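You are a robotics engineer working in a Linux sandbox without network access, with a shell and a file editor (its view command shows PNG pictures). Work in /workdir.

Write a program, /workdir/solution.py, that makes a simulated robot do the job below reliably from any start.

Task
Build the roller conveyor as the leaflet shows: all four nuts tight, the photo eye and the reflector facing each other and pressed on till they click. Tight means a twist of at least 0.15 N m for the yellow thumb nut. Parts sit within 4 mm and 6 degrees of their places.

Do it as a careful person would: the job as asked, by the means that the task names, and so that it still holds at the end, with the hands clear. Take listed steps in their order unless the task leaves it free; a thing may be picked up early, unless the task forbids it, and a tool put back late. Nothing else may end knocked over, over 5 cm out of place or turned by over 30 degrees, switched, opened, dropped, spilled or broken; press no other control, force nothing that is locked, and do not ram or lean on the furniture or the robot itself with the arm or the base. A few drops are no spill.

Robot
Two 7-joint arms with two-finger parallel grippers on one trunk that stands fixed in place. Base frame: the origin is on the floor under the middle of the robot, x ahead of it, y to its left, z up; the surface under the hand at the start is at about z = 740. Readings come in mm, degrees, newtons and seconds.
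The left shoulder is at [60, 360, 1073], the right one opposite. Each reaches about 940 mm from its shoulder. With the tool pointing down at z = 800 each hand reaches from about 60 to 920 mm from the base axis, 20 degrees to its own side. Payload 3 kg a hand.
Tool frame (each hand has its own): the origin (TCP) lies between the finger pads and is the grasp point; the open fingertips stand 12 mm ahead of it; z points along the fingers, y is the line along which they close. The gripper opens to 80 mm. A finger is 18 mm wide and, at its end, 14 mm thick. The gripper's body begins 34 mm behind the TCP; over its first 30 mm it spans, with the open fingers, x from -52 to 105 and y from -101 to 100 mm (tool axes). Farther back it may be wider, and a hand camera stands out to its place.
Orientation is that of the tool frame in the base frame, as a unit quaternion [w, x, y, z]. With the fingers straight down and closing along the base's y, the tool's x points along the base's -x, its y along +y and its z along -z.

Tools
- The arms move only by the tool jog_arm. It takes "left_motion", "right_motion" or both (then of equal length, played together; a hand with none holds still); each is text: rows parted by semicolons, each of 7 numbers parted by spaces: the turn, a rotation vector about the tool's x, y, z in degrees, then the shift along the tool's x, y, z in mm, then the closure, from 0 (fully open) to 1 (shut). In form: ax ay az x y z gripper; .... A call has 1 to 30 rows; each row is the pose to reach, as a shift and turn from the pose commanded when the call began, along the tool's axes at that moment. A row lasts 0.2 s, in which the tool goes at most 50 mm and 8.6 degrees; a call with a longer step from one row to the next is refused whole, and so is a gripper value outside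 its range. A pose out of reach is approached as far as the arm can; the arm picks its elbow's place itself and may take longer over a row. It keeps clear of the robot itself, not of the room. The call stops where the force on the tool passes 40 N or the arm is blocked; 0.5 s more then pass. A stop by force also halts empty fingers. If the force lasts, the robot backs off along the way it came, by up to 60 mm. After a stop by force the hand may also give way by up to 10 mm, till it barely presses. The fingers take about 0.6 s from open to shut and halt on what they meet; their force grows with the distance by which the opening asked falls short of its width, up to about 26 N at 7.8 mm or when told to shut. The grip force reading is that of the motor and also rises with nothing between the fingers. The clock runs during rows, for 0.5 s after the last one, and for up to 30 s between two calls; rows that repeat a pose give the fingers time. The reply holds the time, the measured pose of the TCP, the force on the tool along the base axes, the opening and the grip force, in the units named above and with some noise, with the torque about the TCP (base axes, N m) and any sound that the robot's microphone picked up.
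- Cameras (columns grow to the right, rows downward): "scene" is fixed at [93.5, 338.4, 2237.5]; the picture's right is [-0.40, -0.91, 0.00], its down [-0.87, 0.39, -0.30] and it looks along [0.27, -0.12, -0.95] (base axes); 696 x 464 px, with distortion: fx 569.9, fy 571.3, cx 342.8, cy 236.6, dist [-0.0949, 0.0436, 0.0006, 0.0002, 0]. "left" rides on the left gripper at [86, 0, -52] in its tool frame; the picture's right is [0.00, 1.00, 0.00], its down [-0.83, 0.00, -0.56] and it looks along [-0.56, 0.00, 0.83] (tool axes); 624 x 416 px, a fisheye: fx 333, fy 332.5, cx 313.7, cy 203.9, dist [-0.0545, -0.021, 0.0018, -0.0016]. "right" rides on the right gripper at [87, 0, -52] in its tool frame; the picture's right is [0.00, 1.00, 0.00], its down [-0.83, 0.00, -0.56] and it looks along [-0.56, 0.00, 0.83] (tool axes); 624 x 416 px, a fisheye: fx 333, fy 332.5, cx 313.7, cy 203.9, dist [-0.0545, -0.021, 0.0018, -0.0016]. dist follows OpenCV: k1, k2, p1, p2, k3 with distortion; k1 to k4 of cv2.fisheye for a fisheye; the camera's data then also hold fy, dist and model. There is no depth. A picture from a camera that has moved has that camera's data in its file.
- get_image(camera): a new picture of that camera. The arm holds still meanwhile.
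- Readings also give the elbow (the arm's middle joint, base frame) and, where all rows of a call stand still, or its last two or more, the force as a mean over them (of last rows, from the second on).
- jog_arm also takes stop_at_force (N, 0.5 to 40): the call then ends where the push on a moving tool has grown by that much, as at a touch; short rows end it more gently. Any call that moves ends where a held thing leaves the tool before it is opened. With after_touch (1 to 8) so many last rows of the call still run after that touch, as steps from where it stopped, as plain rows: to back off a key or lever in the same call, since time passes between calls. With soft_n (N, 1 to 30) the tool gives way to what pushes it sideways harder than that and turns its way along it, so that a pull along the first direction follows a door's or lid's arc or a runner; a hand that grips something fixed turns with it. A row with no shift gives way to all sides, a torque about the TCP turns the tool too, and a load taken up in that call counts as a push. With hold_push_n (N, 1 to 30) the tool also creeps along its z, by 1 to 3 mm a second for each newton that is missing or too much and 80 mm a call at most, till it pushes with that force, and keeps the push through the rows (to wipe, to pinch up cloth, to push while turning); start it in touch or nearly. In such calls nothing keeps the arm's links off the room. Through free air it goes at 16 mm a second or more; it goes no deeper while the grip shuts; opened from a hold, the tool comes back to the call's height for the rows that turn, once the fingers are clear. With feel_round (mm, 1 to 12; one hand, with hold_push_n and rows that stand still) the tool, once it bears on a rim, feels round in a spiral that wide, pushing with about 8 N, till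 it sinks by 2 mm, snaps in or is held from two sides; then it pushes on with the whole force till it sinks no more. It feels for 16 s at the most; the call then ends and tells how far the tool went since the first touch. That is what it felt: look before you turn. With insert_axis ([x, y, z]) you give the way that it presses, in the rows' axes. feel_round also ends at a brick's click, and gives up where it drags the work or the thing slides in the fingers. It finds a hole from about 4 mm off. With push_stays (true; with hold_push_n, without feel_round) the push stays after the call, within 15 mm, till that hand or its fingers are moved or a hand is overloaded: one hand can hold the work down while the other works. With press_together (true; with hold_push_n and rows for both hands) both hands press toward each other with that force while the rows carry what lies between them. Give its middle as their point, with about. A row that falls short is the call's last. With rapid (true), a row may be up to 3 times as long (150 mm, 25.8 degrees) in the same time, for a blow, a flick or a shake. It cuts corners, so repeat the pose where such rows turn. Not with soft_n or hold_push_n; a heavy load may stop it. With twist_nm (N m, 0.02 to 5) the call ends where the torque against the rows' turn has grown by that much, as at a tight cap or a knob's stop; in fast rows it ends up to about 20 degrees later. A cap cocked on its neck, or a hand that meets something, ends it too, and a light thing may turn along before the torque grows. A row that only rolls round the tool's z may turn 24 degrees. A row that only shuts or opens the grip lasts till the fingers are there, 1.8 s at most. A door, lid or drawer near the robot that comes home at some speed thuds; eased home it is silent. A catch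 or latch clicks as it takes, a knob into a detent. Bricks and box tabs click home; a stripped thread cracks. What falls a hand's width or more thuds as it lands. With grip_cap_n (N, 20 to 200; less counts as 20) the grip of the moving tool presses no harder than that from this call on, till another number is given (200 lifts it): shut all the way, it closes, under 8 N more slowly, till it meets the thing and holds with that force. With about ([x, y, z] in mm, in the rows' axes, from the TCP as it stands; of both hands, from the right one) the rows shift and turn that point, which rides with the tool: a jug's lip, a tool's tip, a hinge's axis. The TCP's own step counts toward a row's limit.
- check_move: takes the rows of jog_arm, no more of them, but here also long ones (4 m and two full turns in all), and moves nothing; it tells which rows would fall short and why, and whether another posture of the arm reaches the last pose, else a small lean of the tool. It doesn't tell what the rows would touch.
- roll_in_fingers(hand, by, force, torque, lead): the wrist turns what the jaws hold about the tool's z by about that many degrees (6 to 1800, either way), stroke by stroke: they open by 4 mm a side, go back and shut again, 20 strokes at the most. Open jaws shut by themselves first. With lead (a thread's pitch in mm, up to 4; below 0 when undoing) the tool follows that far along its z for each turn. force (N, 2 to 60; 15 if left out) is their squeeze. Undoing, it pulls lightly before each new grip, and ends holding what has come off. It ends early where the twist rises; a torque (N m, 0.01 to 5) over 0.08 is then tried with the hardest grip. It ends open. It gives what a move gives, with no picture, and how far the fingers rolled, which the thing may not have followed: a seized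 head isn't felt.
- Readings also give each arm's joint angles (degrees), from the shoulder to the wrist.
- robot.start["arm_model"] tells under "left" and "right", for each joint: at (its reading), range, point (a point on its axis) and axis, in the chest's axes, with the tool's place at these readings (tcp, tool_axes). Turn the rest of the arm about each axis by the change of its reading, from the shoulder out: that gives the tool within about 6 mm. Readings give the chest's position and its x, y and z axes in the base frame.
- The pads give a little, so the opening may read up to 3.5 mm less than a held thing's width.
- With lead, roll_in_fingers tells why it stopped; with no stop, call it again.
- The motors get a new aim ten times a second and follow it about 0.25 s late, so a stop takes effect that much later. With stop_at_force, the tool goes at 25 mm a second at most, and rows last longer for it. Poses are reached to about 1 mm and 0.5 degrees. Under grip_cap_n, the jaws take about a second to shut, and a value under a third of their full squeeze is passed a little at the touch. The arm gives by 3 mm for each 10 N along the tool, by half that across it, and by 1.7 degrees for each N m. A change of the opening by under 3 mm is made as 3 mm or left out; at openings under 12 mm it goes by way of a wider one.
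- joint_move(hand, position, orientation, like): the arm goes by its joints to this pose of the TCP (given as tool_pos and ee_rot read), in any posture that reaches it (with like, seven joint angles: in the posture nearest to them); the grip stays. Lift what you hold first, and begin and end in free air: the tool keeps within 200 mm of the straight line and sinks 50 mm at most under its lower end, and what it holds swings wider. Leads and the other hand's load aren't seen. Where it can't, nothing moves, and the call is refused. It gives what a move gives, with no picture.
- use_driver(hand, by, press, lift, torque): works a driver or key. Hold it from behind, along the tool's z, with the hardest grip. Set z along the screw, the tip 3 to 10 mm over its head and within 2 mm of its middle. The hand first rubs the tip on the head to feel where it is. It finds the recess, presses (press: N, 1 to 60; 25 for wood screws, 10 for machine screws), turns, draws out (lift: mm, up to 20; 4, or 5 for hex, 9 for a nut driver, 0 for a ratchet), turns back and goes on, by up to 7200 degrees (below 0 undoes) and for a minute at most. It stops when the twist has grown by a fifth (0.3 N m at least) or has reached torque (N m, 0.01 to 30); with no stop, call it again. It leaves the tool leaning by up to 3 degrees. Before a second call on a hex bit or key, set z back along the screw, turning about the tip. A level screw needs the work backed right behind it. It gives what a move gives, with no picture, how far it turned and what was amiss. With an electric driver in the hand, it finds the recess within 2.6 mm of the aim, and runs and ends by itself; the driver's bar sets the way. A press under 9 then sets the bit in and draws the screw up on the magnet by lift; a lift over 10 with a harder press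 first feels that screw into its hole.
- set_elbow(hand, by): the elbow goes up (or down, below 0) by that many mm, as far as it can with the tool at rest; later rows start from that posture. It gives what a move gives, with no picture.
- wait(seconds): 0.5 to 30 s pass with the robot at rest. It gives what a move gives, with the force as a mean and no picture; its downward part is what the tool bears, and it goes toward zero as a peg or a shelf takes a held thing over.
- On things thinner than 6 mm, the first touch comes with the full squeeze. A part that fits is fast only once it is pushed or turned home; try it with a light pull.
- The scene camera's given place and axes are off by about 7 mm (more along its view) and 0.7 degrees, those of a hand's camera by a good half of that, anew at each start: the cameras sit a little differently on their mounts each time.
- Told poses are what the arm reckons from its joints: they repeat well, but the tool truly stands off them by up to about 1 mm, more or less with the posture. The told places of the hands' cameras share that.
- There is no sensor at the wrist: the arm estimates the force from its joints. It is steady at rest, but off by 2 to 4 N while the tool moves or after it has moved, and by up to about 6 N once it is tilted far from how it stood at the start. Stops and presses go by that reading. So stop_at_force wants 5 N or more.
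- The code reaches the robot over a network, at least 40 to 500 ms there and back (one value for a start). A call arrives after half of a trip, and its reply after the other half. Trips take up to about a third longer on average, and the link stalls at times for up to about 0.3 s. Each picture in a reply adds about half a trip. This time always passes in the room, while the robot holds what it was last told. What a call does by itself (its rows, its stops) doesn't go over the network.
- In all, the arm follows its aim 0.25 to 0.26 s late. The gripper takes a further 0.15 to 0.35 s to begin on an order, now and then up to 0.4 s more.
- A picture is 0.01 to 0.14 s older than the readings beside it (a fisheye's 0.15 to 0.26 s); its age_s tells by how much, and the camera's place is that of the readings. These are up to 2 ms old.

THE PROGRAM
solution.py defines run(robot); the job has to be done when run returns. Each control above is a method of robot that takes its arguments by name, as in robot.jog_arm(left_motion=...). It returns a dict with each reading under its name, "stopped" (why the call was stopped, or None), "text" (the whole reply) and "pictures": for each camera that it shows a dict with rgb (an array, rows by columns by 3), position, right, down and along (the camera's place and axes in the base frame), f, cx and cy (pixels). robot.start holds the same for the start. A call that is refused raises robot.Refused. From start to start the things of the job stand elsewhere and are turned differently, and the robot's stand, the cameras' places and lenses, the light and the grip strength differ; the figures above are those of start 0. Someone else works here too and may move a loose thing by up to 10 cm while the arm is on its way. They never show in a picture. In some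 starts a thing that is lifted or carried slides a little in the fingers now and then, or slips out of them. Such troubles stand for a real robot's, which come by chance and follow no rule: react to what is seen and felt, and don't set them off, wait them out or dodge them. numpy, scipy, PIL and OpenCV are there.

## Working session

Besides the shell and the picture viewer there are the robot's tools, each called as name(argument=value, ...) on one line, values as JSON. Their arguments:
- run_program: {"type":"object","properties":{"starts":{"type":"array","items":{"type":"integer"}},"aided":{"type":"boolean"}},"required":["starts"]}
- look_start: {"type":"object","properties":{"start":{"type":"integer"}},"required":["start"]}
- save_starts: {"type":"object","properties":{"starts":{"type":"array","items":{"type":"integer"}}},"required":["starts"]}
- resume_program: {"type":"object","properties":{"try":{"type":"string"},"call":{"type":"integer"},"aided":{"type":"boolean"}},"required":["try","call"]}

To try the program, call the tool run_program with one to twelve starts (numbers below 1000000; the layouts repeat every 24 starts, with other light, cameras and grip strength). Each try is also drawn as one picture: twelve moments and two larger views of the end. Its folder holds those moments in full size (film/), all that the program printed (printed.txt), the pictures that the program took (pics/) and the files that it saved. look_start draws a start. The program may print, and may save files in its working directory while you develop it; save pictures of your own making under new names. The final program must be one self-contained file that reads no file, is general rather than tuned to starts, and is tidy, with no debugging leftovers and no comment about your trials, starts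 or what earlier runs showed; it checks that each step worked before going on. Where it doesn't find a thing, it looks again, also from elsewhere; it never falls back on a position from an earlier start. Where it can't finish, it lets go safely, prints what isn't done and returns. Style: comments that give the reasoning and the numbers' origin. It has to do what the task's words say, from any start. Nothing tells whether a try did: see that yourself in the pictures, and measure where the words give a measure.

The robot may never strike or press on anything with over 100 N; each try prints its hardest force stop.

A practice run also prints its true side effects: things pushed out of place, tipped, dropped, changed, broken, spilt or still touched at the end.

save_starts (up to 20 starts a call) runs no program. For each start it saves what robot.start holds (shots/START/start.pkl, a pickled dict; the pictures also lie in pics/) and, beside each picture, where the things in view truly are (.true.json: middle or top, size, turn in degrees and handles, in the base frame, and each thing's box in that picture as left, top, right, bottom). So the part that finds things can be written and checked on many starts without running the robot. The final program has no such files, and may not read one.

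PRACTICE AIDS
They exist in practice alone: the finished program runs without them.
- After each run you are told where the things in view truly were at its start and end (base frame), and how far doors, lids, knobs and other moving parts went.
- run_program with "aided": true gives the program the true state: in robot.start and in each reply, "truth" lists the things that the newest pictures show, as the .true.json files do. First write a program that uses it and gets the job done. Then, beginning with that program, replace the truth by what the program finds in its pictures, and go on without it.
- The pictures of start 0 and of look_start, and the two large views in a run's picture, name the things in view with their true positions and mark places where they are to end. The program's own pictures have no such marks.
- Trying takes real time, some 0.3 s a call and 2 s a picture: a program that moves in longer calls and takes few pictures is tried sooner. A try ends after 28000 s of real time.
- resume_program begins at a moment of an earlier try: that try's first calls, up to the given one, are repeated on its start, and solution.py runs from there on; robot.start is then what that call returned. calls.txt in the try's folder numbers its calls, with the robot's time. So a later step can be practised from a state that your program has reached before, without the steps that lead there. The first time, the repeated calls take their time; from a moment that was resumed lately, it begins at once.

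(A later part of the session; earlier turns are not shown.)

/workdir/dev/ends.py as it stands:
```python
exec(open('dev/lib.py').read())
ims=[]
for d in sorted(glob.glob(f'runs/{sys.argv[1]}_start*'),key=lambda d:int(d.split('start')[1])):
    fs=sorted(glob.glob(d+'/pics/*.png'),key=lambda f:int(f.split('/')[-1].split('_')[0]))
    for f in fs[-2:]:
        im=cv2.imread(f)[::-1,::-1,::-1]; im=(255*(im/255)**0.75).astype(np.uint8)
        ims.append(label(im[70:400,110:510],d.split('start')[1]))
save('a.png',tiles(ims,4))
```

run_program(starts=[82,85,86,87,88,89,90,91,92,93])

```text
start 82: the program ran to its end; ended at 2046 s after 883 calls; force stops 0; side effects: none; picture: runs/044_start82/film.png
truly, at the start (base frame, mm): grey roller middle [542.0, 377.0, 751.0], turned 154.0 degrees; grey roller middle [693.0, -300.0, 759.0], turned -102.0 degrees; grey roller middle [675.0, 262.0, 759.0], turned -92.0 degrees; grey roller middle [669.0, 177.0, 751.0], turned -83.0 degrees; grey roller middle [702.0, -258.0, 759.0], turned -102.0 degrees; blue roller middle [676.0, 306.0, 759.0], turned -92.0 degrees; grey roller middle [643.0, -475.0, 751.0], turned 16.0 degrees; blue roller middle [852.0, -402.0, 751.0], turned 77.0 degrees; white guide rail middle [497.0, -83.0, 748.0], turned -99.0 degrees; white guide rail middle [561.0, -97.0, 748.0], turned 90.0 degrees; red end stop middle [535.0, -460.0, 764.0], turned -60.0 degrees; yellow thumb nut middle [516.0, 151.0, 748.0], turned 78.0 degrees; yellow thumb nut middle [434.0, 135.0, 748.0], turned 45.0 degrees; yellow thumb nut middle [444.0, 274.0, 748.0], turned 80.0 degrees; yellow thumb nut middle [774.0, 205.0, 748.0], turned -128.0 degrees; black photo eye middle [571.0, -287.0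, 752.0], turned 178.0 degrees
truly, at the end (base frame, mm): grey roller middle [665.0, -124.0, 802.0], turned -90.0 degrees; grey roller middle [666.0, 29.0, 802.0], turned -90.0 degrees; grey roller middle [666.0, -9.0, 802.0], turned -90.0 degrees; grey roller middle [666.0, 105.0, 802.0], turned -90.0 degrees; grey roller middle [666.0, 66.0, 802.0], turned 90.0 degrees; blue roller middle [665.0, -86.0, 802.0], turned -90.0 degrees; grey roller middle [665.0, -48.0, 802.0], turned -90.0 degrees; blue roller middle [665.0, -162.0, 802.0], turned 90.0 degrees; white guide rail middle [717.0, -29.0, 818.0], turned -90.0 degrees; white guide rail middle [613.0, -28.0, 818.0], turned 90.0 degrees; red end stop middle [666.0, -196.0, 811.0], turned -90.0 degrees; yellow thumb nut middle [717.0, 86.0, 834.0], turned 23.0 degrees; yellow thumb nut middle [717.0, -142.0, 834.0], turned -1.0 degrees; yellow thumb nut middle [613.0, -142.0, 834.0], turned 32.0 degrees; yellow thumb nut middle [613.0, 86.0, 834.0], turned -174.0 degrees; black photo eye middle [582.0, -85.0, 837.0], turned -90.0 degrees
Trying again: the blue roller does not lie as it did
The conveyor is built.

start 85: the program ran to its end; ended at 1948 s after 808 calls; force stops 0; side effects: none; picture: runs/044_start85/film.png
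truly, at the start (base frame, mm): grey roller middle [785.0, 321.0, 751.0], turned 8.0 degrees; grey roller middle [816.0, -499.0, 751.0], turned 100.0 degrees; grey roller middle [687.0, 374.0, 759.0], turned 4.0 degrees; grey roller middle [437.0, 320.0, 751.0], turned 10.0 degrees; grey roller middle [828.0, -342.0, 751.0], turned -32.0 degrees; blue roller middle [527.0, 356.0, 751.0], turned 122.0 degrees; grey roller middle [573.0, -399.0, 751.0], turned -104.0 degrees; blue roller middle [533.0, -181.0, 751.0], turned -97.0 degrees; white guide rail middle [445.0, 13.0, 748.0], turned 99.0 degrees; white guide rail middle [538.0, 58.0, 748.0], turned 93.0 degrees; red end stop middle [518.0, -280.0, 764.0], turned 162.0 degrees; yellow thumb nut middle [555.0, 468.0, 748.0], turned -67.0 degrees; yellow thumb nut middle [494.0, 243.0, 748.0], turned 143.0 degrees; yellow thumb nut middle [619.0, 411.0, 748.0], turned -38.0 degrees; yellow thumb nut middle [430.0, 221.0, 748.0], turned 17.0 degrees; black photo eye middle [591.0, -264.0, 752.0], turned -90.0 degrees
truly, at the end (base frame, mm): grey roller middle [665.0, -73.0, 802.0], turned 90.0 degrees; grey roller middle [666.0, 154.0, 802.0], turned 90.0 degrees; grey roller middle [666.0, 116.0, 802.0], turned 90.0 degrees; grey roller middle [665.0, 78.0, 802.0], turned 90.0 degrees; grey roller middle [666.0, 2.0, 802.0], turned -90.0 degrees; blue roller middle [666.0, -34.0, 802.0], turned 90.0 degrees; grey roller middle [666.0, 40.0, 802.0], turned -90.0 degrees; blue roller middle [665.0, -112.0, 802.0], turned -90.0 degrees; white guide rail middle [717.0, 22.0, 818.0], turned 90.0 degrees; white guide rail middle [614.0, 21.0, 818.0], turned 90.0 degrees; red end stop middle [518.0, -280.0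, 764.0], turned 162.0 degrees; yellow thumb nut middle [717.0, 136.0, 834.0], turned 154.0 degrees; yellow thumb nut middle [770.0, 162.0, 757.0], turned 87.0 degrees; yellow thumb nut middle [613.0, 136.0, 834.0], turned 171.0 degrees; yellow thumb nut middle [717.0, -92.0, 834.0], turned -54.0 degrees; black photo eye middle [591.0, -264.0, 752.0], turned -90.0 degrees
Trying again: the nut has come off its stud or does not get tight
Trying again: there is no room to push the thumb nut
Not finished: no thumb nut can be reached. Not mounted: 1 x end stop, 1 x reflector, 1 x thumb nut, 1 x photo eye

start 86: the program ran to its end; ended at 2162 s after 1051 calls; force stops 0; side effects: none; picture: runs/044_start86/film.png
truly, at the start (base frame, mm): grey roller middle [645.0, 435.0, 759.0], turned -90.0 degrees; grey roller middle [577.0, -420.0, 751.0], turned -78.0 degrees; grey roller middle [705.0, 286.0, 753.0], turned 0.0 degrees; grey roller middle [493.0, 301.0, 751.0], turned -1.0 degrees; grey roller middle [564.0, -337.0, 756.0], turned -92.0 degrees; blue roller middle [645.0, 391.0, 759.0], turned -90.0 degrees; grey roller middle [397.0, -308.0, 751.0], turned -64.0 degrees; blue roller middle [765.0, -327.0, 751.0], turned 10.0 degrees; white guide rail middle [426.0, 73.0, 748.0], turned -92.0 degrees; white guide rail middle [488.0, 72.0, 748.0], turned -83.0 degrees; red end stop middle [515.0, -241.0, 764.0], turned 38.0 degrees; yellow thumb nut middle [483.0, 433.0, 748.0], turned 24.0 degrees; yellow thumb nut middle [376.0, 143.0, 748.0], turned 2.0 degrees; yellow thumb nut middle [445.0, 345.0, 748.0], turned -27.0 degrees; yellow thumb nut middle [697.0, 533.0, 748.0], turned 164.0 degrees; black photo eye middle [447.0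, -148.0, 752.0], turned 100.0 degrees
truly, at the end (base frame, mm): grey roller middle [616.0, 166.0, 802.0], turned -90.0 degrees; grey roller middle [616.0, 90.0, 802.0], turned -90.0 degrees; grey roller middle [616.0, 128.0, 802.0], turned 90.0 degrees; grey roller middle [616.0, 53.0, 802.0], turned 90.0 degrees; grey roller middle [616.0, -23.0, 802.0], turned -90.0 degrees; blue roller middle [616.0, -62.0, 802.0], turned -90.0 degrees; grey roller middle [616.0, 205.0, 802.0], turned 90.0 degrees; blue roller middle [616.0, 16.0, 802.0], turned -90.0 degrees; white guide rail middle [668.0, 72.0, 818.0], turned -90.0 degrees; white guide rail middle [563.0, 72.0, 818.0], turned 90.0 degrees; red end stop middle [616.0, -96.0, 811.0], turned -90.0 degrees; yellow thumb nut middle [563.0, 186.0, 834.0], turned -98.0 degrees; yellow thumb nut middle [667.0, -42.0, 834.0], turned -81.0 degrees; yellow thumb nut middle [563.0, -42.0, 834.0], turned -81.0 degrees; yellow thumb nut middle [667.0, 186.0, 834.0], turned 46.0 degrees; black photo eye middle [532.0, 15.0, 837.0], turned -90.0 degrees
Trying again: the left arm was stopped: stopped (left hand): the held thing left the tool; the commanded pose is now the measured one
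Trying again: the guide rail does not lie as it did
Trying again: the guide rail does not lie as it did
Trying again: the guide rail does not lie as it did
Trying again: the guide rail does not go into its seat
The conveyor is built.

start 87: the program ran to its end; ended at 1841 s after 795 calls; force stops 0; side effects: none; picture: runs/044_start87/film.png
truly, at the start (base frame, mm): grey roller middle [885.0, 285.0, 751.0], turned 39.0 degrees; grey roller middle [552.0, -285.0, 751.0], turned -56.0 degrees; grey roller middle [773.0, 498.0, 751.0], turned -154.0 degrees; grey roller middle [668.0, 449.0, 751.0], turned 134.0 degrees; grey roller middle [540.0, -426.0, 751.0], turned 89.0 degrees; blue roller middle [564.0, 323.0, 751.0], turned 92.0 degrees; grey roller middle [883.0, -305.0, 751.0], turned 88.0 degrees; blue roller middle [795.0, -135.0, 751.0], turned -23.0 degrees; white guide rail middle [468.0, -39.0, 748.0], turned 93.0 degrees; white guide rail middle [550.0, 19.0, 748.0], turned -94.0 degrees; red end stop middle [458.0, -314.0, 764.0], turned 174.0 degrees; yellow thumb nut middle [456.0, 190.0, 748.0], turned 73.0 degrees; yellow thumb nut middle [471.0, 262.0, 748.0], turned -47.0 degrees; yellow thumb nut middle [533.0, 244.0, 748.0], turned -72.0 degrees; yellow thumb nut middle [803.0, 143.0, 748.0], turned 93.0 degrees; black photo eye middle [725.0, -471.0, 752.0], turned -134.0 degrees
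truly, at the end (base frame, mm): grey roller middle [666.0, 116.0, 802.0], turned 90.0 degrees; grey roller middle [666.0, 2.0, 802.0], turned -90.0 degrees; grey roller middle [666.0, 40.0, 802.0], turned -90.0 degrees; grey roller middle [666.0, 78.0, 802.0], turned 90.0 degrees; grey roller middle [666.0, -74.0, 802.0], turned 90.0 degrees; blue roller middle [665.0, -35.0, 802.0], turned 90.0 degrees; grey roller middle [666.0, 155.0, 802.0], turned 90.0 degrees; blue roller middle [665.0, -111.0, 802.0], turned 90.0 degrees; white guide rail middle [717.0, 22.0, 818.0], turned 90.0 degrees; white guide rail middle [613.0, 21.0, 818.0], turned -90.0 degrees; red end stop middle [665.0, -146.0, 811.0], turned 90.0 degrees; yellow thumb nut middle [717.0, -92.0, 834.0], turned 7.0 degrees; yellow thumb nut middle [613.0, 136.0, 834.0], turned -102.0 degrees; yellow thumb nut middle [717.0, 136.0, 834.0], turned -131.0 degrees; yellow thumb nut middle [613.0, -92.0, 834.0], turned 141.0 degrees; black photo eye middle [582.0, -35.0, 837.0], turned -90.0 degrees
The conveyor is built.

start 88: the program ran to its end; ended at 1674 s after 775 calls; force stops 0; side effects: none; picture: runs/044_start88/film.png
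truly, at the start (base frame, mm): grey roller middle [727.0, 425.0, 751.0], turned 152.0 degrees; grey roller middle [695.0, -315.0, 759.0], turned -95.0 degrees; grey roller middle [641.0, 240.0, 759.0], turned -95.0 degrees; grey roller middle [637.0, 196.0, 759.0], turned -95.0 degrees; grey roller middle [482.0, -264.0, 751.0], turned -26.0 degrees; blue roller middle [412.0, 265.0, 751.0], turned -177.0 degrees; grey roller middle [490.0, -480.0, 751.0], turned -158.0 degrees; blue roller middle [636.0, -268.0, 756.0], turned -91.0 degrees; white guide rail middle [425.0, -45.0, 748.0], turned -90.0 degrees; white guide rail middle [511.0, -27.0, 748.0], turned -89.0 degrees; red end stop middle [486.0, -369.0, 764.0], turned -82.0 degrees; yellow thumb nut middle [734.0, -135.0, 748.0], turned 157.0 degrees; yellow thumb nut middle [819.0, 295.0, 748.0], turned 79.0 degrees; yellow thumb nut middle [449.0, 152.0, 748.0], turned -27.0 degrees; yellow thumb nut middle [739.0, 17.0, 748.0], turned -116.0 degrees; black photo eye middle [384.0, -246.0, 752.0], turned 60.0 degrees
truly, at the end (base frame, mm): grey roller middle [615.0, -10.0, 802.0], turned -90.0 degrees; grey roller middle [615.0, 28.0, 802.0], turned -90.0 degrees; grey roller middle [615.0, 66.0, 802.0], turned -90.0 degrees; grey roller middle [615.0, 105.0, 802.0], turned -90.0 degrees; grey roller middle [615.0, -48.0, 802.0], turned -90.0 degrees; blue roller middle [615.0, -162.0, 802.0], turned -90.0 degrees; grey roller middle [615.0, -124.0, 802.0], turned 90.0 degrees; blue roller middle [615.0, -84.0, 802.0], turned -90.0 degrees; white guide rail middle [667.0, -28.0, 818.0], turned -90.0 degrees; white guide rail middle [563.0, -29.0, 818.0], turned -90.0 degrees; red end stop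 middle [616.0, -196.0, 811.0], turned -90.0 degrees; yellow thumb nut middle [667.0, -142.0, 834.0], turned 41.0 degrees; yellow thumb nut middle [563.0, 86.0, 834.0], turned 28.0 degrees; yellow thumb nut middle [667.0, 86.0, 834.0], turned -88.0 degrees; yellow thumb nut middle [563.0, -142.0, 834.0], turned 127.0 degrees; black photo eye middle [532.0, -85.0, 837.0], turned -90.0 degrees
The conveyor is built.

start 89: the program ran to its end; ended at 1760 s after 768 calls; force stops 0; side effects: none; picture: runs/044_start89/film.png
truly, at the start (base frame, mm): grey roller middle [483.0, 443.0, 751.0], turned -35.0 degrees; grey roller middle [427.0, -374.0, 751.0], turned 66.0 degrees; grey roller middle [686.0, 476.0, 751.0], turned -96.0 degrees; grey roller middle [684.0, 213.0, 751.0], turned -64.0 degrees; grey roller middle [729.0, -344.0, 753.0], turned -91.0 degrees; blue roller middle [819.0, 367.0, 751.0], turned 2.0 degrees; grey roller middle [761.0, -172.0, 751.0], turned 179.0 degrees; blue roller middle [737.0, -439.0, 751.0], turned 158.0 degrees; white guide rail middle [425.0, 5.0, 748.0], turned -90.0 degrees; white guide rail middle [492.0, 153.0, 748.0], turned -88.0 degrees; red end stop middle [472.0, -232.0, 764.0], turned 165.0 degrees; yellow thumb nut middle [372.0, -148.0, 748.0], turned 132.0 degrees; yellow thumb nut middle [424.0, 215.0, 748.0], turned -87.0 degrees; yellow thumb nut middle [412.0, 357.0, 748.0], turned 173.0 degrees; yellow thumb nut middle [380.0, 159.0, 748.0], turned -63.0 degrees; black photo eye middle [638.0, -191.0, 752.0], turned 177.0 degrees
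truly, at the end (base frame, mm): grey roller middle [616.0, 40.0, 802.0], turned -90.0 degrees; grey roller middle [615.0, 116.0, 802.0], turned 90.0 degrees; grey roller middle [616.0, 3.0, 802.0], turned -90.0 degrees; grey roller middle [615.0, 154.0, 802.0], turned -90.0 degrees; grey roller middle [616.0, -73.0, 802.0], turned -90.0 degrees; blue roller middle [616.0, -112.0, 802.0], turned 90.0 degrees; grey roller middle [615.0, 78.0, 802.0], turned 90.0 degrees; blue roller middle [615.0, -35.0, 802.0], turned 90.0 degrees; white guide rail middle [667.0, 22.0, 818.0], turned -90.0 degrees; white guide rail middle [563.0, 22.0, 818.0], turned -90.0 degrees; red end stop middle [616.0, -146.0, 811.0], turned 90.0 degrees; yellow thumb nut middle [667.0, 136.0, 834.0], turned 53.0 degrees; yellow thumb nut middle [667.0, -92.0, 834.0], turned -124.0 degrees; yellow thumb nut middle [563.0, -92.0, 834.0], turned 47.0 degrees; yellow thumb nut middle [563.0, 136.0, 834.0], turned -150.0 degrees; black photo eye middle [532.0, -35.0, 837.0], turned -90.0 degrees
The conveyor is built.

start 90: the program ran to its end; ended at 1822 s after 732 calls; force stops 0; side effects: none; picture: runs/044_start90/film.png
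truly, at the start (base frame, mm): grey roller middle [748.0, 413.0, 751.0], turned -104.0 degrees; grey roller middle [785.0, -310.0, 758.0], turned 91.0 degrees; grey roller middle [808.0, 186.0, 753.0], turned 167.0 degrees; grey roller middle [530.0, 324.0, 751.0], turned 115.0 degrees; grey roller middle [532.0, -345.0, 751.0], turned -167.0 degrees; blue roller middle [745.0, 291.0, 759.0], turned -90.0 degrees; grey roller middle [873.0, -475.0, 751.0], turned 68.0 degrees; blue roller middle [716.0, -418.0, 751.0], turned -33.0 degrees; white guide rail middle [521.0, -75.0, 748.0], turned -92.0 degrees; white guide rail middle [575.0, -75.0, 748.0], turned 96.0 degrees; red end stop middle [633.0, -293.0, 764.0], turned -81.0 degrees; yellow thumb nut middle [585.0, 122.0, 748.0], turned -7.0 degrees; yellow thumb nut middle [611.0, 189.0, 748.0], turned 163.0 degrees; yellow thumb nut middle [505.0, 164.0, 748.0], turned -29.0 degrees; yellow thumb nut middle [474.0, -21.0, 748.0], turned -20.0 degrees; black photo eye middle [757.0, -556.0, 752.0], turned 102.0 degrees
truly, at the end (base frame, mm): grey roller middle [716.0, -48.0, 802.0], turned -90.0 degrees; grey roller middle [716.0, -10.0, 802.0], turned 90.0 degrees; grey roller middle [716.0, 105.0, 802.0], turned -90.0 degrees; grey roller middle [716.0, -124.0, 802.0], turned 90.0 degrees; grey roller middle [716.0, 29.0, 802.0], turned 90.0 degrees; blue roller middle [715.0, -162.0, 802.0], turned 90.0 degrees; grey roller middle [715.0, 66.0, 802.0], turned 90.0 degrees; blue roller middle [715.0, -85.0, 802.0], turned -90.0 degrees; white guide rail middle [767.0, -28.0, 818.0], turned -90.0 degrees; white guide rail middle [664.0, -28.0, 818.0], turned 90.0 degrees; red end stop middle [716.0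, -196.0, 811.0], turned -90.0 degrees; yellow thumb nut middle [663.0, -142.0, 834.0], turned -133.0 degrees; yellow thumb nut middle [663.0, 86.0, 834.0], turned 112.0 degrees; yellow thumb nut middle [767.0, -142.0, 834.0], turned -53.0 degrees; yellow thumb nut middle [767.0, 86.0, 834.0], turned -60.0 degrees; black photo eye middle [632.0, -85.0, 837.0], turned -90.0 degrees
Trying again: the grey roller does not lie as it did
The conveyor is built.

start 91: the program ran to its end; ended at 1964 s after 900 calls; force stops 0; side effects: none; picture: runs/044_start91/film.png
truly, at the start (base frame, mm): grey roller middle [552.0, 439.0, 751.0], turned -109.0 degrees; grey roller middle [441.0, -389.0, 751.0], turned 169.0 degrees; grey roller middle [470.0, 208.0, 751.0], turned 139.0 degrees; grey roller middle [701.0, 162.0, 751.0], turned -88.0 degrees; grey roller middle [710.0, -307.0, 759.0], turned -96.0 degrees; blue roller middle [667.0, 298.0, 759.0], turned -87.0 degrees; grey roller middle [604.0, -496.0, 751.0], turned 79.0 degrees; blue roller middle [624.0, -547.0, 751.0], turned -61.0 degrees; white guide rail middle [441.0, -116.0, 748.0], turned 98.0 degrees; white guide rail middle [530.0, -21.0, 748.0], turned -90.0 degrees; red end stop middle [532.0, -269.0, 764.0], turned 17.0 degrees; yellow thumb nut middle [779.0, -40.0, 748.0], turned 88.0 degrees; yellow thumb nut middle [509.0, 314.0, 748.0], turned -91.0 degrees; yellow thumb nut middle [795.0, 206.0, 748.0], turned 175.0 degrees; yellow thumb nut middle [458.0, 296.0, 748.0], turned -25.0 degrees; black photo eye middle [598.0, -359.0, 752.0], turned -66.0 degrees
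truly, at the end (base frame, mm): grey roller middle [666.0, -48.0, 802.0], turned -90.0 degrees; grey roller middle [666.0, 28.0, 802.0], turned 90.0 degrees; grey roller middle [665.0, -10.0, 802.0], turned 90.0 degrees; grey roller middle [666.0, 105.0, 802.0], turned -90.0 degrees; grey roller middle [666.0, 66.0, 802.0], turned -90.0 degrees; blue roller middle [666.0, -85.0, 802.0], turned -90.0 degrees; grey roller middle [665.0, -124.0, 802.0], turned 90.0 degrees; blue roller middle [665.0, -162.0, 802.0], turned -90.0 degrees; white guide rail middle [717.0, -28.0, 818.0], turned 90.0 degrees; white guide rail middle [614.0, -28.0, 818.0], turned -90.0 degrees; red end stop middle [665.0, -196.0, 811.0], turned -90.0 degrees; yellow thumb nut middle [613.0, -142.0, 834.0], turned 114.0 degrees; yellow thumb nut middle [717.0, -142.0, 834.0], turned -146.0 degrees; yellow thumb nut middle [717.0, 86.0, 834.0], turned 113.0 degrees; yellow thumb nut middle [613.0, 86.0, 834.0], turned -73.0 degrees; black photo eye middle [582.0, -85.0, 837.0], turned -90.0 degrees
The conveyor is built.

start 92: the program ran to its end; ended at 1943 s after 770 calls; force stops 0; side effects: none; picture: runs/044_start92/film.png
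truly, at the start (base frame, mm): grey roller middle [526.0, 429.0, 751.0], turned -86.0 degrees; grey roller middle [550.0, -524.0, 751.0], turned -102.0 degrees; grey roller middle [584.0, 244.0, 759.0], turned -91.0 degrees; grey roller middle [780.0, 326.0, 751.0], turned 45.0 degrees; grey roller middle [597.0, -273.0, 759.0], turned -86.0 degrees; blue roller middle [435.0, 172.0, 751.0], turned -168.0 degrees; grey roller middle [804.0, -270.0, 751.0], turned -9.0 degrees; blue roller middle [472.0, -413.0, 751.0], turned 1.0 degrees; white guide rail middle [320.0, 7.0, 748.0], turned -92.0 degrees; white guide rail middle [395.0, -114.0, 748.0], turned -88.0 degrees; red end stop middle [480.0, -267.0, 764.0], turned 28.0 degrees; yellow thumb nut middle [364.0, 195.0, 748.0], turned -8.0 degrees; yellow thumb nut middle [628.0, 433.0, 748.0], turned -83.0 degrees; yellow thumb nut middle [354.0, 293.0, 748.0], turned -78.0 degrees; yellow thumb nut middle [434.0, 287.0, 748.0], turned -66.0 degrees; black photo eye middle [352.0, -461.0, 752.0], turned 76.0 degrees
truly, at the end (base frame, mm): grey roller middle [566.0, -10.0, 802.0], turned -90.0 degrees; grey roller middle [566.0, 66.0, 802.0], turned -90.0 degrees; grey roller middle [566.0, 28.0, 802.0], turned -90.0 degrees; grey roller middle [566.0, -123.0, 802.0], turned 90.0 degrees; grey roller middle [566.0, 105.0, 802.0], turned -90.0 degrees; blue roller middle [566.0, -84.0, 802.0], turned 90.0 degrees; grey roller middle [566.0, -48.0, 802.0], turned -90.0 degrees; blue roller middle [566.0, -162.0, 802.0], turned -90.0 degrees; white guide rail middle [618.0, -28.0, 818.0], turned -90.0 degrees; white guide rail middle [513.0, -27.0, 818.0], turned -90.0 degrees; red end stop middle [566.0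, -196.0, 811.0], turned -90.0 degrees; yellow thumb nut middle [617.0, 86.0, 834.0], turned -63.0 degrees; yellow thumb nut middle [617.0, -142.0, 834.0], turned 155.0 degrees; yellow thumb nut middle [513.0, -142.0, 834.0], turned 152.0 degrees; yellow thumb nut middle [513.0, 86.0, 834.0], turned -124.0 degrees; black photo eye middle [482.0, -85.0, 837.0], turned -90.0 degrees
The conveyor is built.

start 93: the program ran to its end; ended at 1718 s after 782 calls; force stops 0; side effects: none; picture: runs/044_start93/film.png
truly, at the start (base frame, mm): grey roller middle [510.0, 422.0, 751.0], turned -137.0 degrees; grey roller middle [439.0, -189.0, 751.0], turned 4.0 degrees; grey roller middle [635.0, 154.0, 751.0], turned -101.0 degrees; grey roller middle [655.0, 251.0, 759.0], turned -12.0 degrees; grey roller middle [380.0, -357.0, 751.0], turned -1.0 degrees; blue roller middle [505.0, 185.0, 751.0], turned 141.0 degrees; grey roller middle [760.0, -499.0, 751.0], turned -117.0 degrees; blue roller middle [618.0, -242.0, 751.0], turned 95.0 degrees; white guide rail middle [387.0, -77.0, 748.0], turned 89.0 degrees; white guide rail middle [488.0, -41.0, 748.0], turned -92.0 degrees; red end stop middle [494.0, -332.0, 764.0], turned -101.0 degrees; yellow thumb nut middle [857.0, 152.0, 748.0], turned 20.0 degrees; yellow thumb nut middle [381.0, 146.0, 748.0], turned -72.0 degrees; yellow thumb nut middle [411.0, 213.0, 748.0], turned 169.0 degrees; yellow thumb nut middle [646.0, 399.0, 748.0], turned -133.0 degrees; black photo eye middle [452.0, -409.0, 752.0], turned -5.0 degrees
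truly, at the end (base frame, mm): grey roller middle [616.0, -48.0, 802.0], turned -90.0 degrees; grey roller middle [616.0, -10.0, 802.0], turned -90.0 degrees; grey roller middle [616.0, 105.0, 802.0], turned -90.0 degrees; grey roller middle [616.0, 67.0, 802.0], turned 90.0 degrees; grey roller middle [616.0, 29.0, 802.0], turned -90.0 degrees; blue roller middle [615.0, -84.0, 802.0], turned 90.0 degrees; grey roller middle [616.0, -124.0, 802.0], turned -90.0 degrees; blue roller middle [616.0, -162.0, 802.0], turned 90.0 degrees; white guide rail middle [667.0, -28.0, 818.0], turned 90.0 degrees; white guide rail middle [563.0, -28.0, 818.0], turned -90.0 degrees; red end stop middle [615.0, -196.0, 811.0], turned -90.0 degrees; yellow thumb nut middle [563.0, -142.0, 834.0], turned -106.0 degrees; yellow thumb nut middle [667.0, 86.0, 834.0], turned -128.0 degrees; yellow thumb nut middle [667.0, -142.0, 834.0], turned 128.0 degrees; yellow thumb nut middle [563.0, 86.0, 834.0], turned 109.0 degrees; black photo eye middle [532.0, -85.0, 837.0], turned -89.0 degrees
The conveyor is built.
```

```bash
cd /workdir; ls runs/044_start85 runs/044_start85/pics | head -30; ls runs/044_start85/pics | wc -l; OMP_NUM_THREADS=1 python dev/ends.py 044; md5sum solution.py; cp solution.py dev/final_044.py; grep -n roll_in runs/044_start85/calls.txt; tail -5 runs/044_start85/calls.txt
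```

```text
runs/044_start85:
calls.txt
film
film.png
pics
printed.txt
solution.py

runs/044_start85/pics:
000_left.json
000_left.png
000_right.json
000_right.png
000_scene.json
000_scene.png
007_left.json
007_left.png
011_left.json
011_left.png
015_left.json
015_left.png
019_left.json
019_left.png
022_left.json
022_left.png
026_left.json
026_left.png
030_left.json
030_left.png
034_left.json
296
29f8b87a8d3e8eed44ae25f626449237  solution.py
467:467 779.1 s roll_in_fingers
599:599 1127.2 s roll_in_fingers
600:600 1190.9 s roll_in_fingers
601:601 1236.8 s roll_in_fingers
643:643 1368.7 s roll_in_fingers
644:644 1432.4 s roll_in_fingers
645:645 1475.8 s roll_in_fingers
656:656 1527.2 s roll_in_fingers
696:696 1652.4 s roll_in_fingers
697:697 1716.4 s roll_in_fingers
698:698 1762.2 s roll_in_fingers
804 1931.7 s joint_move
805 1933.0 s wait
806 1933.4 s get_image
807 1945.0 s joint_move
808 1948.0 s joint_move
```

View /workdir/runs/044_start85/film.png

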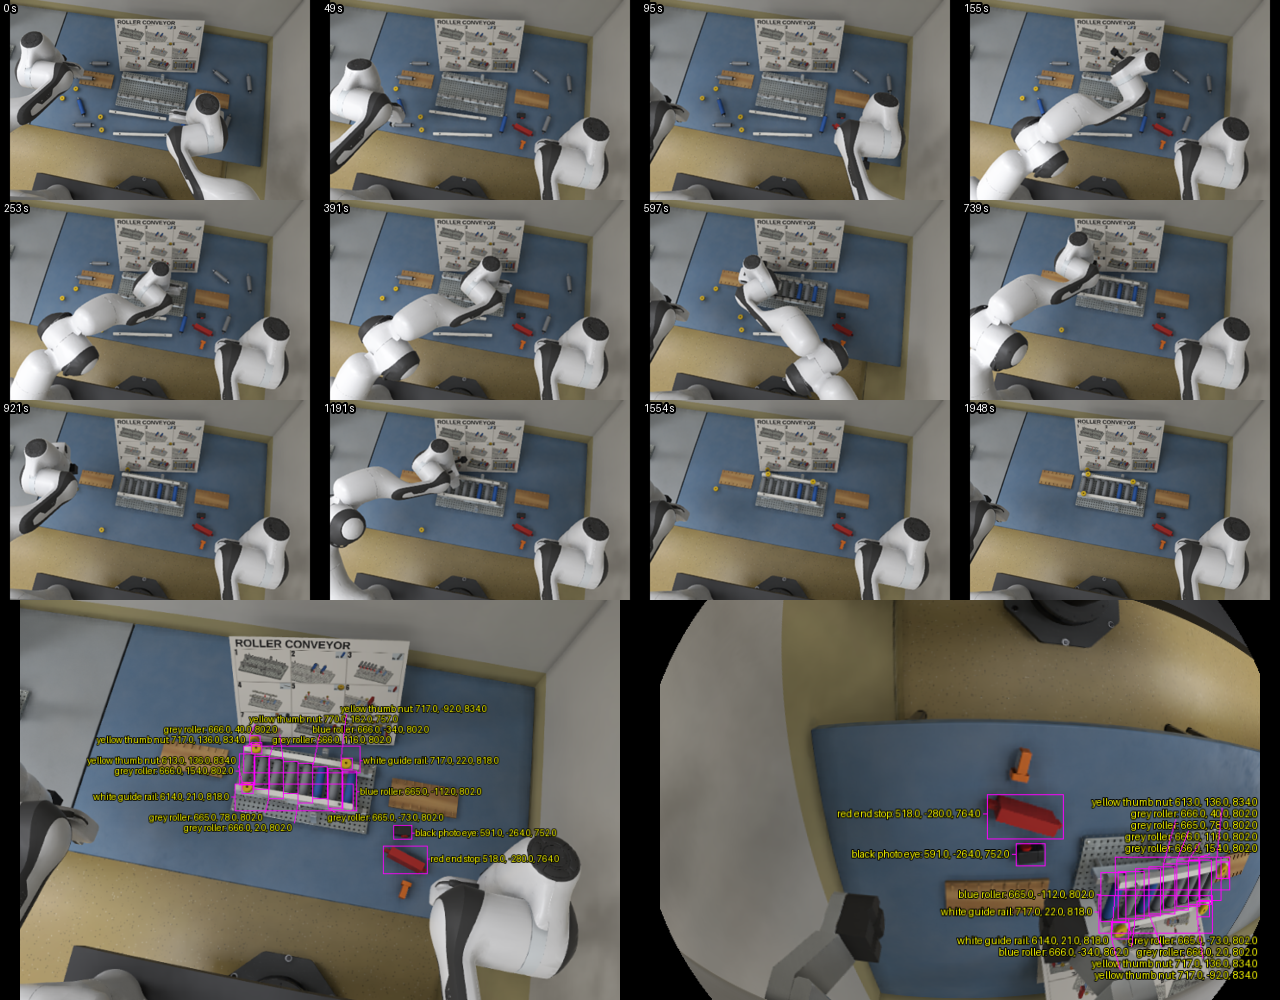

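View /workdir/view/a.png

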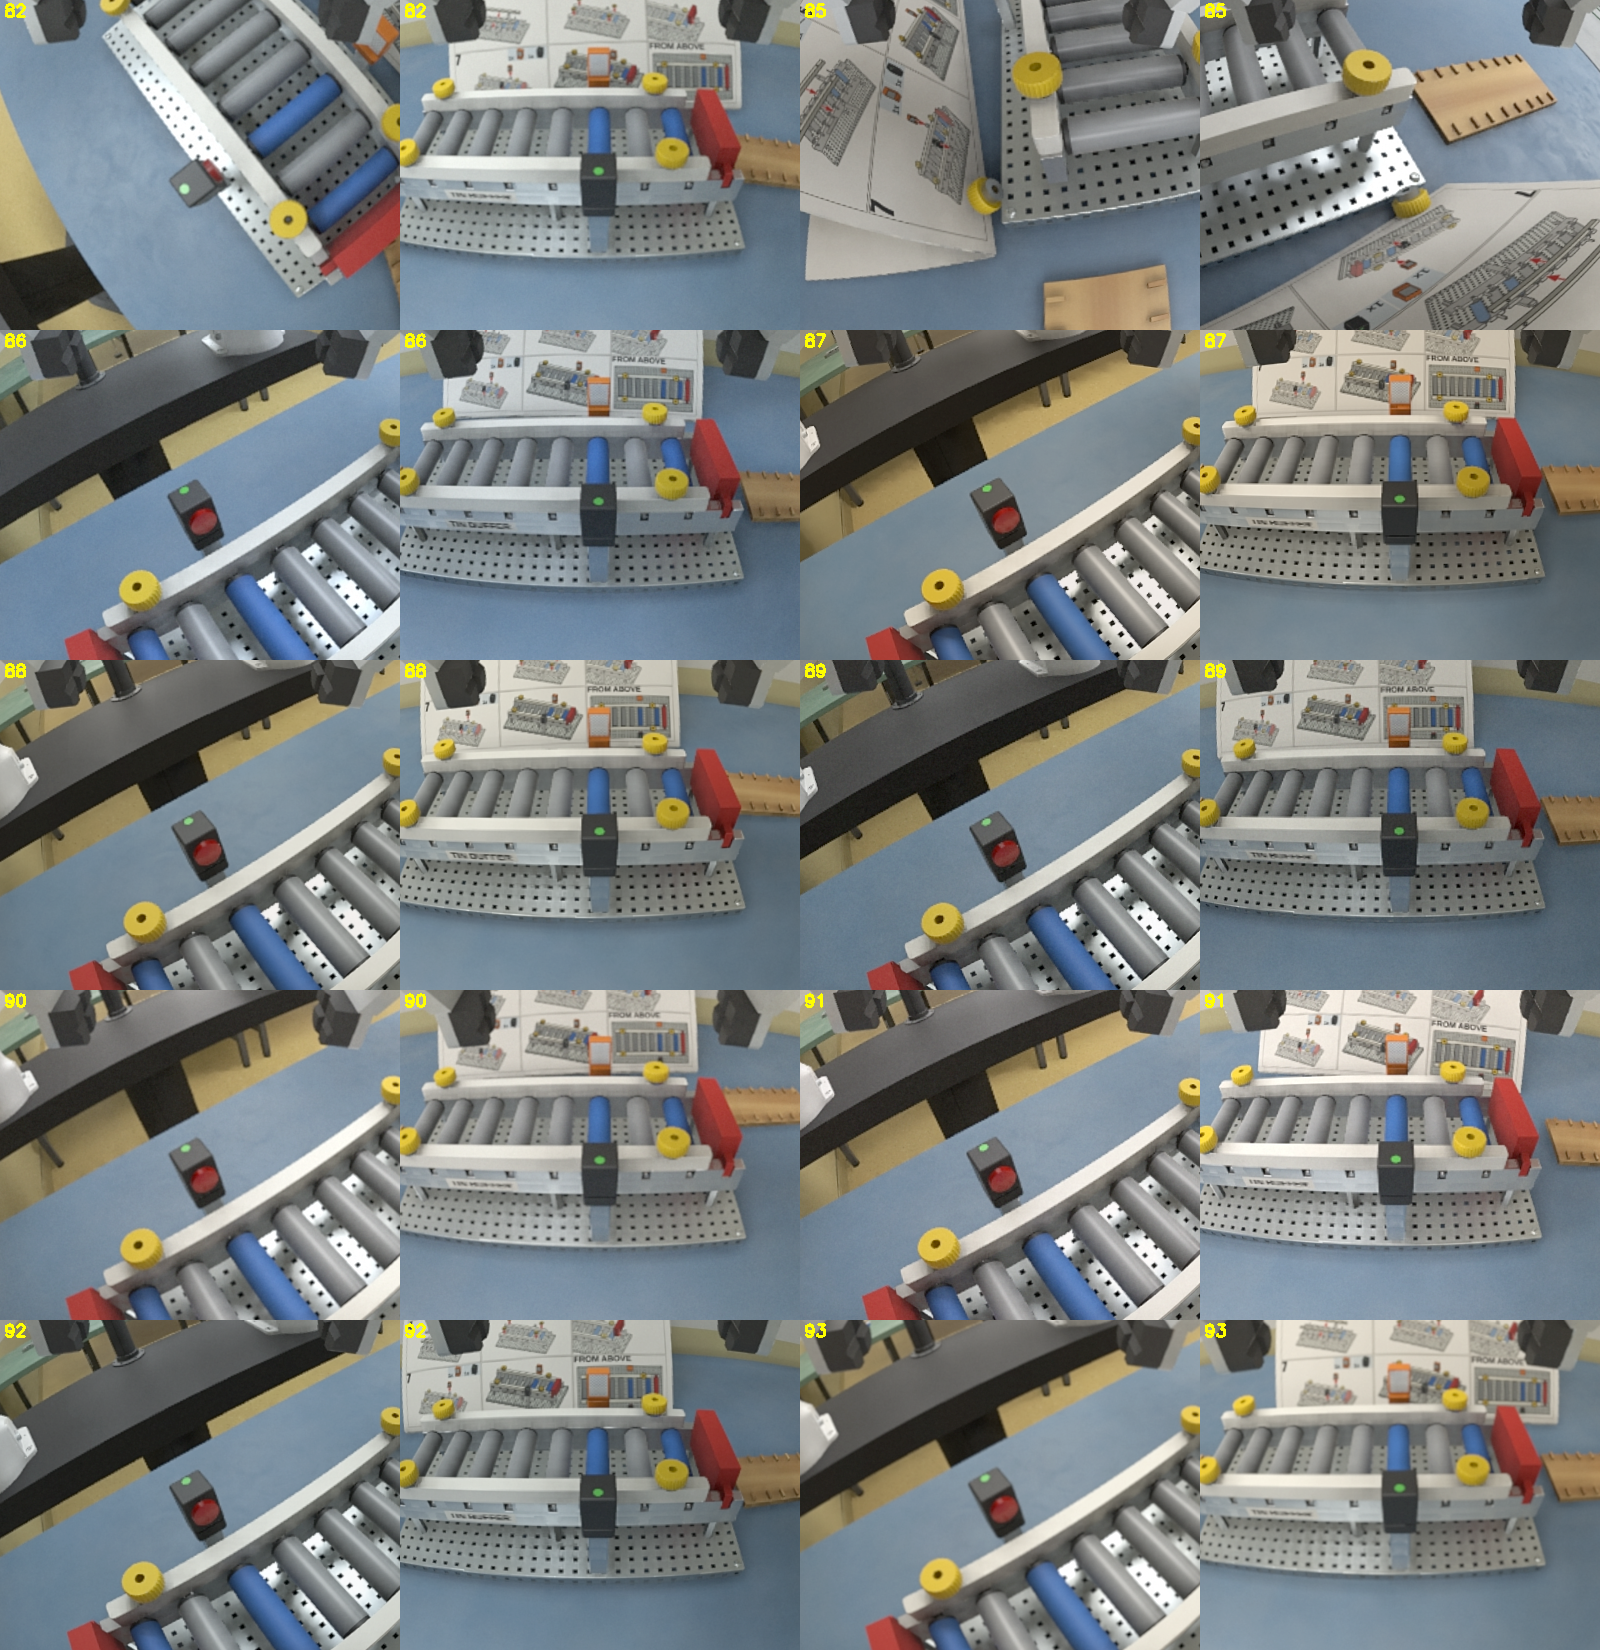

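```bash
cd /workdir; sed -n 425,480p runs/044_start85/calls.txt | tr '\n' ';'; echo; ls runs/044_start85/pics | grep png | awk -F_ '$1>420 && $1<500' | tr '\n' ' '; cat dev/trace.py
```

```text
425 698.5 s wait;426 698.8 s get_image;427 701.7 s jog_arm;428 702.7 s jog_arm;429 703.7 s jog_arm;430 704.7 s jog_arm;431 705.7 s jog_arm;432 706.7 s jog_arm;433 711.5 s jog_arm;434 712.9 s jog_arm;435 714.1 s jog_arm;436 715.5 s jog_arm;437 716.8 s wait;438 717.1 s get_image;439 720.7 s joint_move;440 722.4 s jog_arm;441 723.6 s wait;442 724.0 s get_image;443 725.8 s jog_arm;444 727.1 s wait;445 727.4 s get_image;446 728.9 s jog_arm;447 731.1 s jog_arm;448 732.7 s jog_arm;449 734.1 s jog_arm;450 735.7 s jog_arm;451 737.5 s joint_move;452 739.4 s joint_move;453 740.7 s wait;454 741.0 s get_image;455 743.9 s jog_arm;456 744.9 s jog_arm;457 745.9 s jog_arm;458 747.0 s jog_arm;459 747.9 s jog_arm;460 748.9 s jog_arm;461 750.0 s jog_arm;462 751.0 s jog_arm;463 752.9 s jog_arm;464 755.7 s jog_arm;465 757.0 s jog_arm;466 758.0 s jog_arm;467 779.1 s roll_in_fingers;468 780.6 s jog_arm;469 781.8 s jog_arm;470 783.2 s jog_arm;471 785.0 s joint_move;472 787.2 s jog_arm;473 788.5 s wait;474 788.8 s get_image;475 792.8 s joint_move;476 794.1 s wait;477 794.4 s get_image;478 796.8 s joint_move;479 798.1 s wait;480 798.4 s get_image;
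421_left.png 432_left.png 444_left.png 448_left.png 452_left.png 459_left.png 464_left.png 467_left.png 476_left.png 489_left.png 493_left.png 496_left.png 

# ---- development tracing ----
import pickle, time, os, sys, traceback, io
np.set_printoptions(suppress=True, precision=1, linewidth=200)
cv2.setNumThreads(1)
KINDS = {k.name: k for k in PARTS + (TRAY,)}
class Tap:
    def __init__(s, robot):
        s.r, s.start, s.Refused, s.n, s.truth, s.t = robot, robot.start, robot.Refused, 0, {}, 0
        s.f = open('replies.pkl', 'wb'); s.keep('start', {}, robot.start)
    def keep(s, name, args, o):
        if isinstance(o, dict):
            s.t = o.get('t', s.t)
            o = dict(o, pictures={k: {a: b for a, b in v.items() if a != 'rgb'} for k, v in o['pictures'].items()})
        pickle.dump((name, args, o), s.f); s.f.flush()
    def __getattr__(s, name):
        def call(**a):
            s.n += 1
            if s.n > BUDGET: raise RuntimeError('call budget spent')
            try: o = getattr(s.r, name)(**a)
            except s.Refused as e:
                log('REFUSED', name, e); s.keep(name, a, str(e)); raise
            s.keep(name, a, o)
            heard = [l for l in o['text'].split('\n') if l.startswith('heard')]
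            if heard or (o['stopped'] and 'as much as was asked' not in o['stopped']): log('  !', name, (o['stopped'] or '')[:150], *heard)
            return o
        return call
TAP = None; B = None; LOG = None; BUDGET = 1450
def log(*a): print(f'[{TAP.n if TAP else 0} {TAP.t if TAP else 0:.0f}s]', *a, flush=True, file=LOG)
def six(T): return np.r_[T[:3, 3], turn_vector(T[:3, :3])]
def at(T): return '(%.0f,%.0f,%.0f)' % tuple(T[:3, 3])
def wrap_method(cls, name, before=None, after=None):
    f = getattr(cls, name)
    def g(*a, **k):
        c = before(*a, **k) if before else None
        r = f(*a, **k)
        if after: after(r, c, *a, **k)
        return r
    setattr(cls, name, g)
class Pick(pickle.Pickler):
    def persistent_id(s, o):
        return ('kind', o.name) if isinstance(o, Kind) else ('robot',) if isinstance(o, Tap) else None
class Unpick(pickle.Unpickler):
    def persistent_load(s, i): return KINDS[i[1]] if i[0] == 'kind' else TAP
    def find_class(s, m, n): return globals()[n] if m in ('<run_path>', '__main__', 'builtins') and n in globals() else super().find_class(m, n)
def snapshot():
    site = B.site
    d = {k: (v.items if isinstance(v, Boxes) else v) for k, v in vars(site).items() if k not in ('loose', 'mounted', 'lost', 'doubts', 'steps')}
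    things = lambda ts: [dict(vars(t), kind=t.kind.name) for t in ts]
    arms = [{k: v for k, v in vars(a).items() if k not in ('robot', 'kin', 'reply', 'load')} | {'load': site.loose.index(a.load) if a.load in site.loose else None} for a in B.arms]
    with open('snaps.pkl', 'ab') as f:
        pickle.dump(dict(n=TAP.n, site=d, loose=things(site.loose), mounted=things(site.mounted), lost=things(site.lost), arms=arms), f)
def keep_view(r, c, arm):
    r.n = TAP.n; r.side = arm.side
    with open('views.pkl', 'ab') as f: pickle.dump(dict(n=TAP.n, side=arm.side, T=r.T, tool=r.tool, opening=r.opening, neutral=r.neutral, grip=arm.grip if arm.load else None, load=arm.load and arm.load.kind.name), f)
wrap_method(Arm, 'look', after=keep_view)
def stock(r, c, self, *a): log('  missing', {k.name: n for k, n in self.site.missing().items() if n}, 'cpu %.0f' % time.process_time())
wrap_method(Lookout, 'add_things', lambda self, *a, **k: snapshot(), lambda r, c, self, *a, **k: stock(r, c, self))
wrap_method(Lookout, 'identify', after=lambda r, c, self, *a: setattr(self, 'last', r))
def admitted(r, c, self, kind, *a):
    T, score = self.last
    new = len(self.site.loose) > c[0]
    if new: t = self.site.loose[-1]; t.score = score; log('  found', kind.name, at(t.T), '%.0f' % heading(level_frame(t.T)[:3, 0]), 'up', t.T[2, :3], '%.2f' % score, 'checked' * (TAP.n > c[1]))
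    elif TAP.n > c[1]: log('  rejected', kind.name, at(T), '%.2f' % score)
wrap_method(Lookout, 'admit', lambda self, *a: (len(self.site.loose), TAP.n), admitted)
wrap_method(Lookout, 'calibrate', after=lambda r, c, self, arm, side: log('calib', arm.side, six(inv(arm.told_mount) @ arm.mount), arm.bias, self.site.plate[:3, 3]))
wrap_method(Lookout, 'measure_bench', after=lambda r, c, self, v: log('bench', apply(inv(self.site.plate), self.site.bench[0][:3, 3]), self.site.bench[1]))
def refreshed(r, c, self, views, *a):
    for t, T in c:
        if t not in self.site.loose: log('  gone', t.kind.name, at(T))
        elif apart(t.T, T)[0] > 1.5 or apart(t.T, T)[1] > 2: log('  refit', t.kind.name, at(T), (t.T - T)[:3, 3], '%.1f' % apart(t.T, T)[1])
wrap_method(Lookout, 'refresh', lambda self, *a: [(t, t.T) for t in self.site.loose], refreshed)
wrap_method(Lookout, 'sight_load', lambda self, arm, v: arm.grip, lambda r, c, self, arm, v: log('  load' if r else '  LOAD UNSEEN', (arm.grip - c)[:3, 3], turn_vector(arm.grip[:3, :3] @ c[:3, :3].T)))
_votes = facing_votes
def facing_votes(kind, T, views, screens):
    r = _votes(kind, T, views, screens); log('  facing', kind.name, '%.2f' % r, ['%.2f' % _votes(kind, T, [v], screens) for v in views]); return r
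wrap_method(Lookout, 'sight_frame', after=lambda r, c, self, v, o: r is o and log('  frame not registered'))
wrap_method(Lookout, 'sight_seat', after=lambda r, c, self, t, *a: log('  seat', t.kind.name, (r[0] - t.T)[:3, 3], turn_vector(r[0][:3, :3] @ t.T[:3, :3].T), '%.2f' % r[1]))
wrap_method(Builder, 'pick', lambda self, m: log('PICK', m.arm.side, m.thing.kind.name, at(m.thing.T), '->', 'other hand' if isinstance(m, Handover) else at(m.target), 'lean %.0f cost %.1f cpu %.0f' % (lean(m.take), m.cost, time.process_time())))
wrap_method(Builder, 'push', lambda self, m: log('PUSH', m.arm.side, m.thing.kind.name, at(m.thing.T), m.stroke, 'lean %.0f cost %.1f cpu %.0f' % (lean(m.start), m.cost, time.process_time())))
def wrap_static(cls, name, after):
    f = getattr(cls, name)
    def g(*a, **k):
        r = f(*a, **k); after(r, *a, **k); return r
    setattr(cls, name, staticmethod(g))
wrap_static(Builder, 'engage', lambda r, arm, hand: log('  insert', r, (arm.T - hand)[:3, 3], 'F', arm.force, 'stop' if arm.reply['stopped'] else ''))
wrap_method(Builder, 'tighten', after=lambda r, c, self, arm: log('  tight', at(arm.T)))
wrap_method(Arm, 'feel_in', lambda self, f: self.T, lambda r, c, self, f: log('  felt', (self.T - c)[:3, 3], self.force, self.reply['stopped']))
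wrap_method(Arm, 'wring', after=lambda r, c, self: log('  twist %.2f' % r))
wrap_method(Builder, 'put_down', lambda self, arm, T: log('  put down at', at(T)))
_fill = Builder.fill
def fill(self, *a):
    try: _fill(self, *a)
    except GivenUp as e:
        log('GIVEN UP', e); FAILS.append(str(e))
        raise
FAILS = []; Builder.fill = fill
wrap_method(Builder, 'recover', lambda self: snapshot())
_run = run
def run(robot):
    global TAP, B, LOG
    LOG = open('log.txt', 'w'); out, sys.stdout = sys.stdout, LOG
    TAP = Tap(robot)
    if RESUME:
        g = dict(globals()); exec('import glob,json,re\nnp.set_printoptions' + open('/workdir/dev/lib.py').read().split('np.set_printoptions')[1], g)
        old = g['Run'](RESUME[0]); B = old.builder(RESUME[1]); TAP.n = RESUME[1]; open('origin.txt', 'w').write(old.d.split('/')[-1])
        for a in B.arms:
            a.robot = TAP
            if B.n != RESUME[1]: a.read([r[2] for r in old.replies[:RESUME[1] + 1] if r and 'left_ee_rot' in r[2]][-1]); a.aim = a.T.copy(); a.load = None
        B.lookout.take_bearings = lambda: None; B.site.steps = leaflet_steps([5, 7], 1)
        stock0 = B.lookout.take_stock; B.lookout.take_stock = lambda *a: a and stock0(*a)
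    else: B = Builder(TAP)
    try:
        if MODE == 'survey':
            steps = B.lookout.take_bearings(); B.lookout.take_stock(); snapshot()
        elif MODE == 'full':
            cls = Builder; globals()['Builder'] = lambda r: B
            _run(TAP)
        else: experiment(B)
    except Exception: traceback.print_exc(file=sys.stdout)
    log('end cpu %.0f' % time.process_time())
    sys.stdout = out; L = open('log.txt').read().split('\n')
    print('mounted', len(B.site.mounted), 'setbacks', sum(l.startswith('Trying') for l in L), FAILS, '|', ' | '.join(l[:100] for l in L[-4:-1] if not l.startswith('[') or 'end cpu' in l))
```

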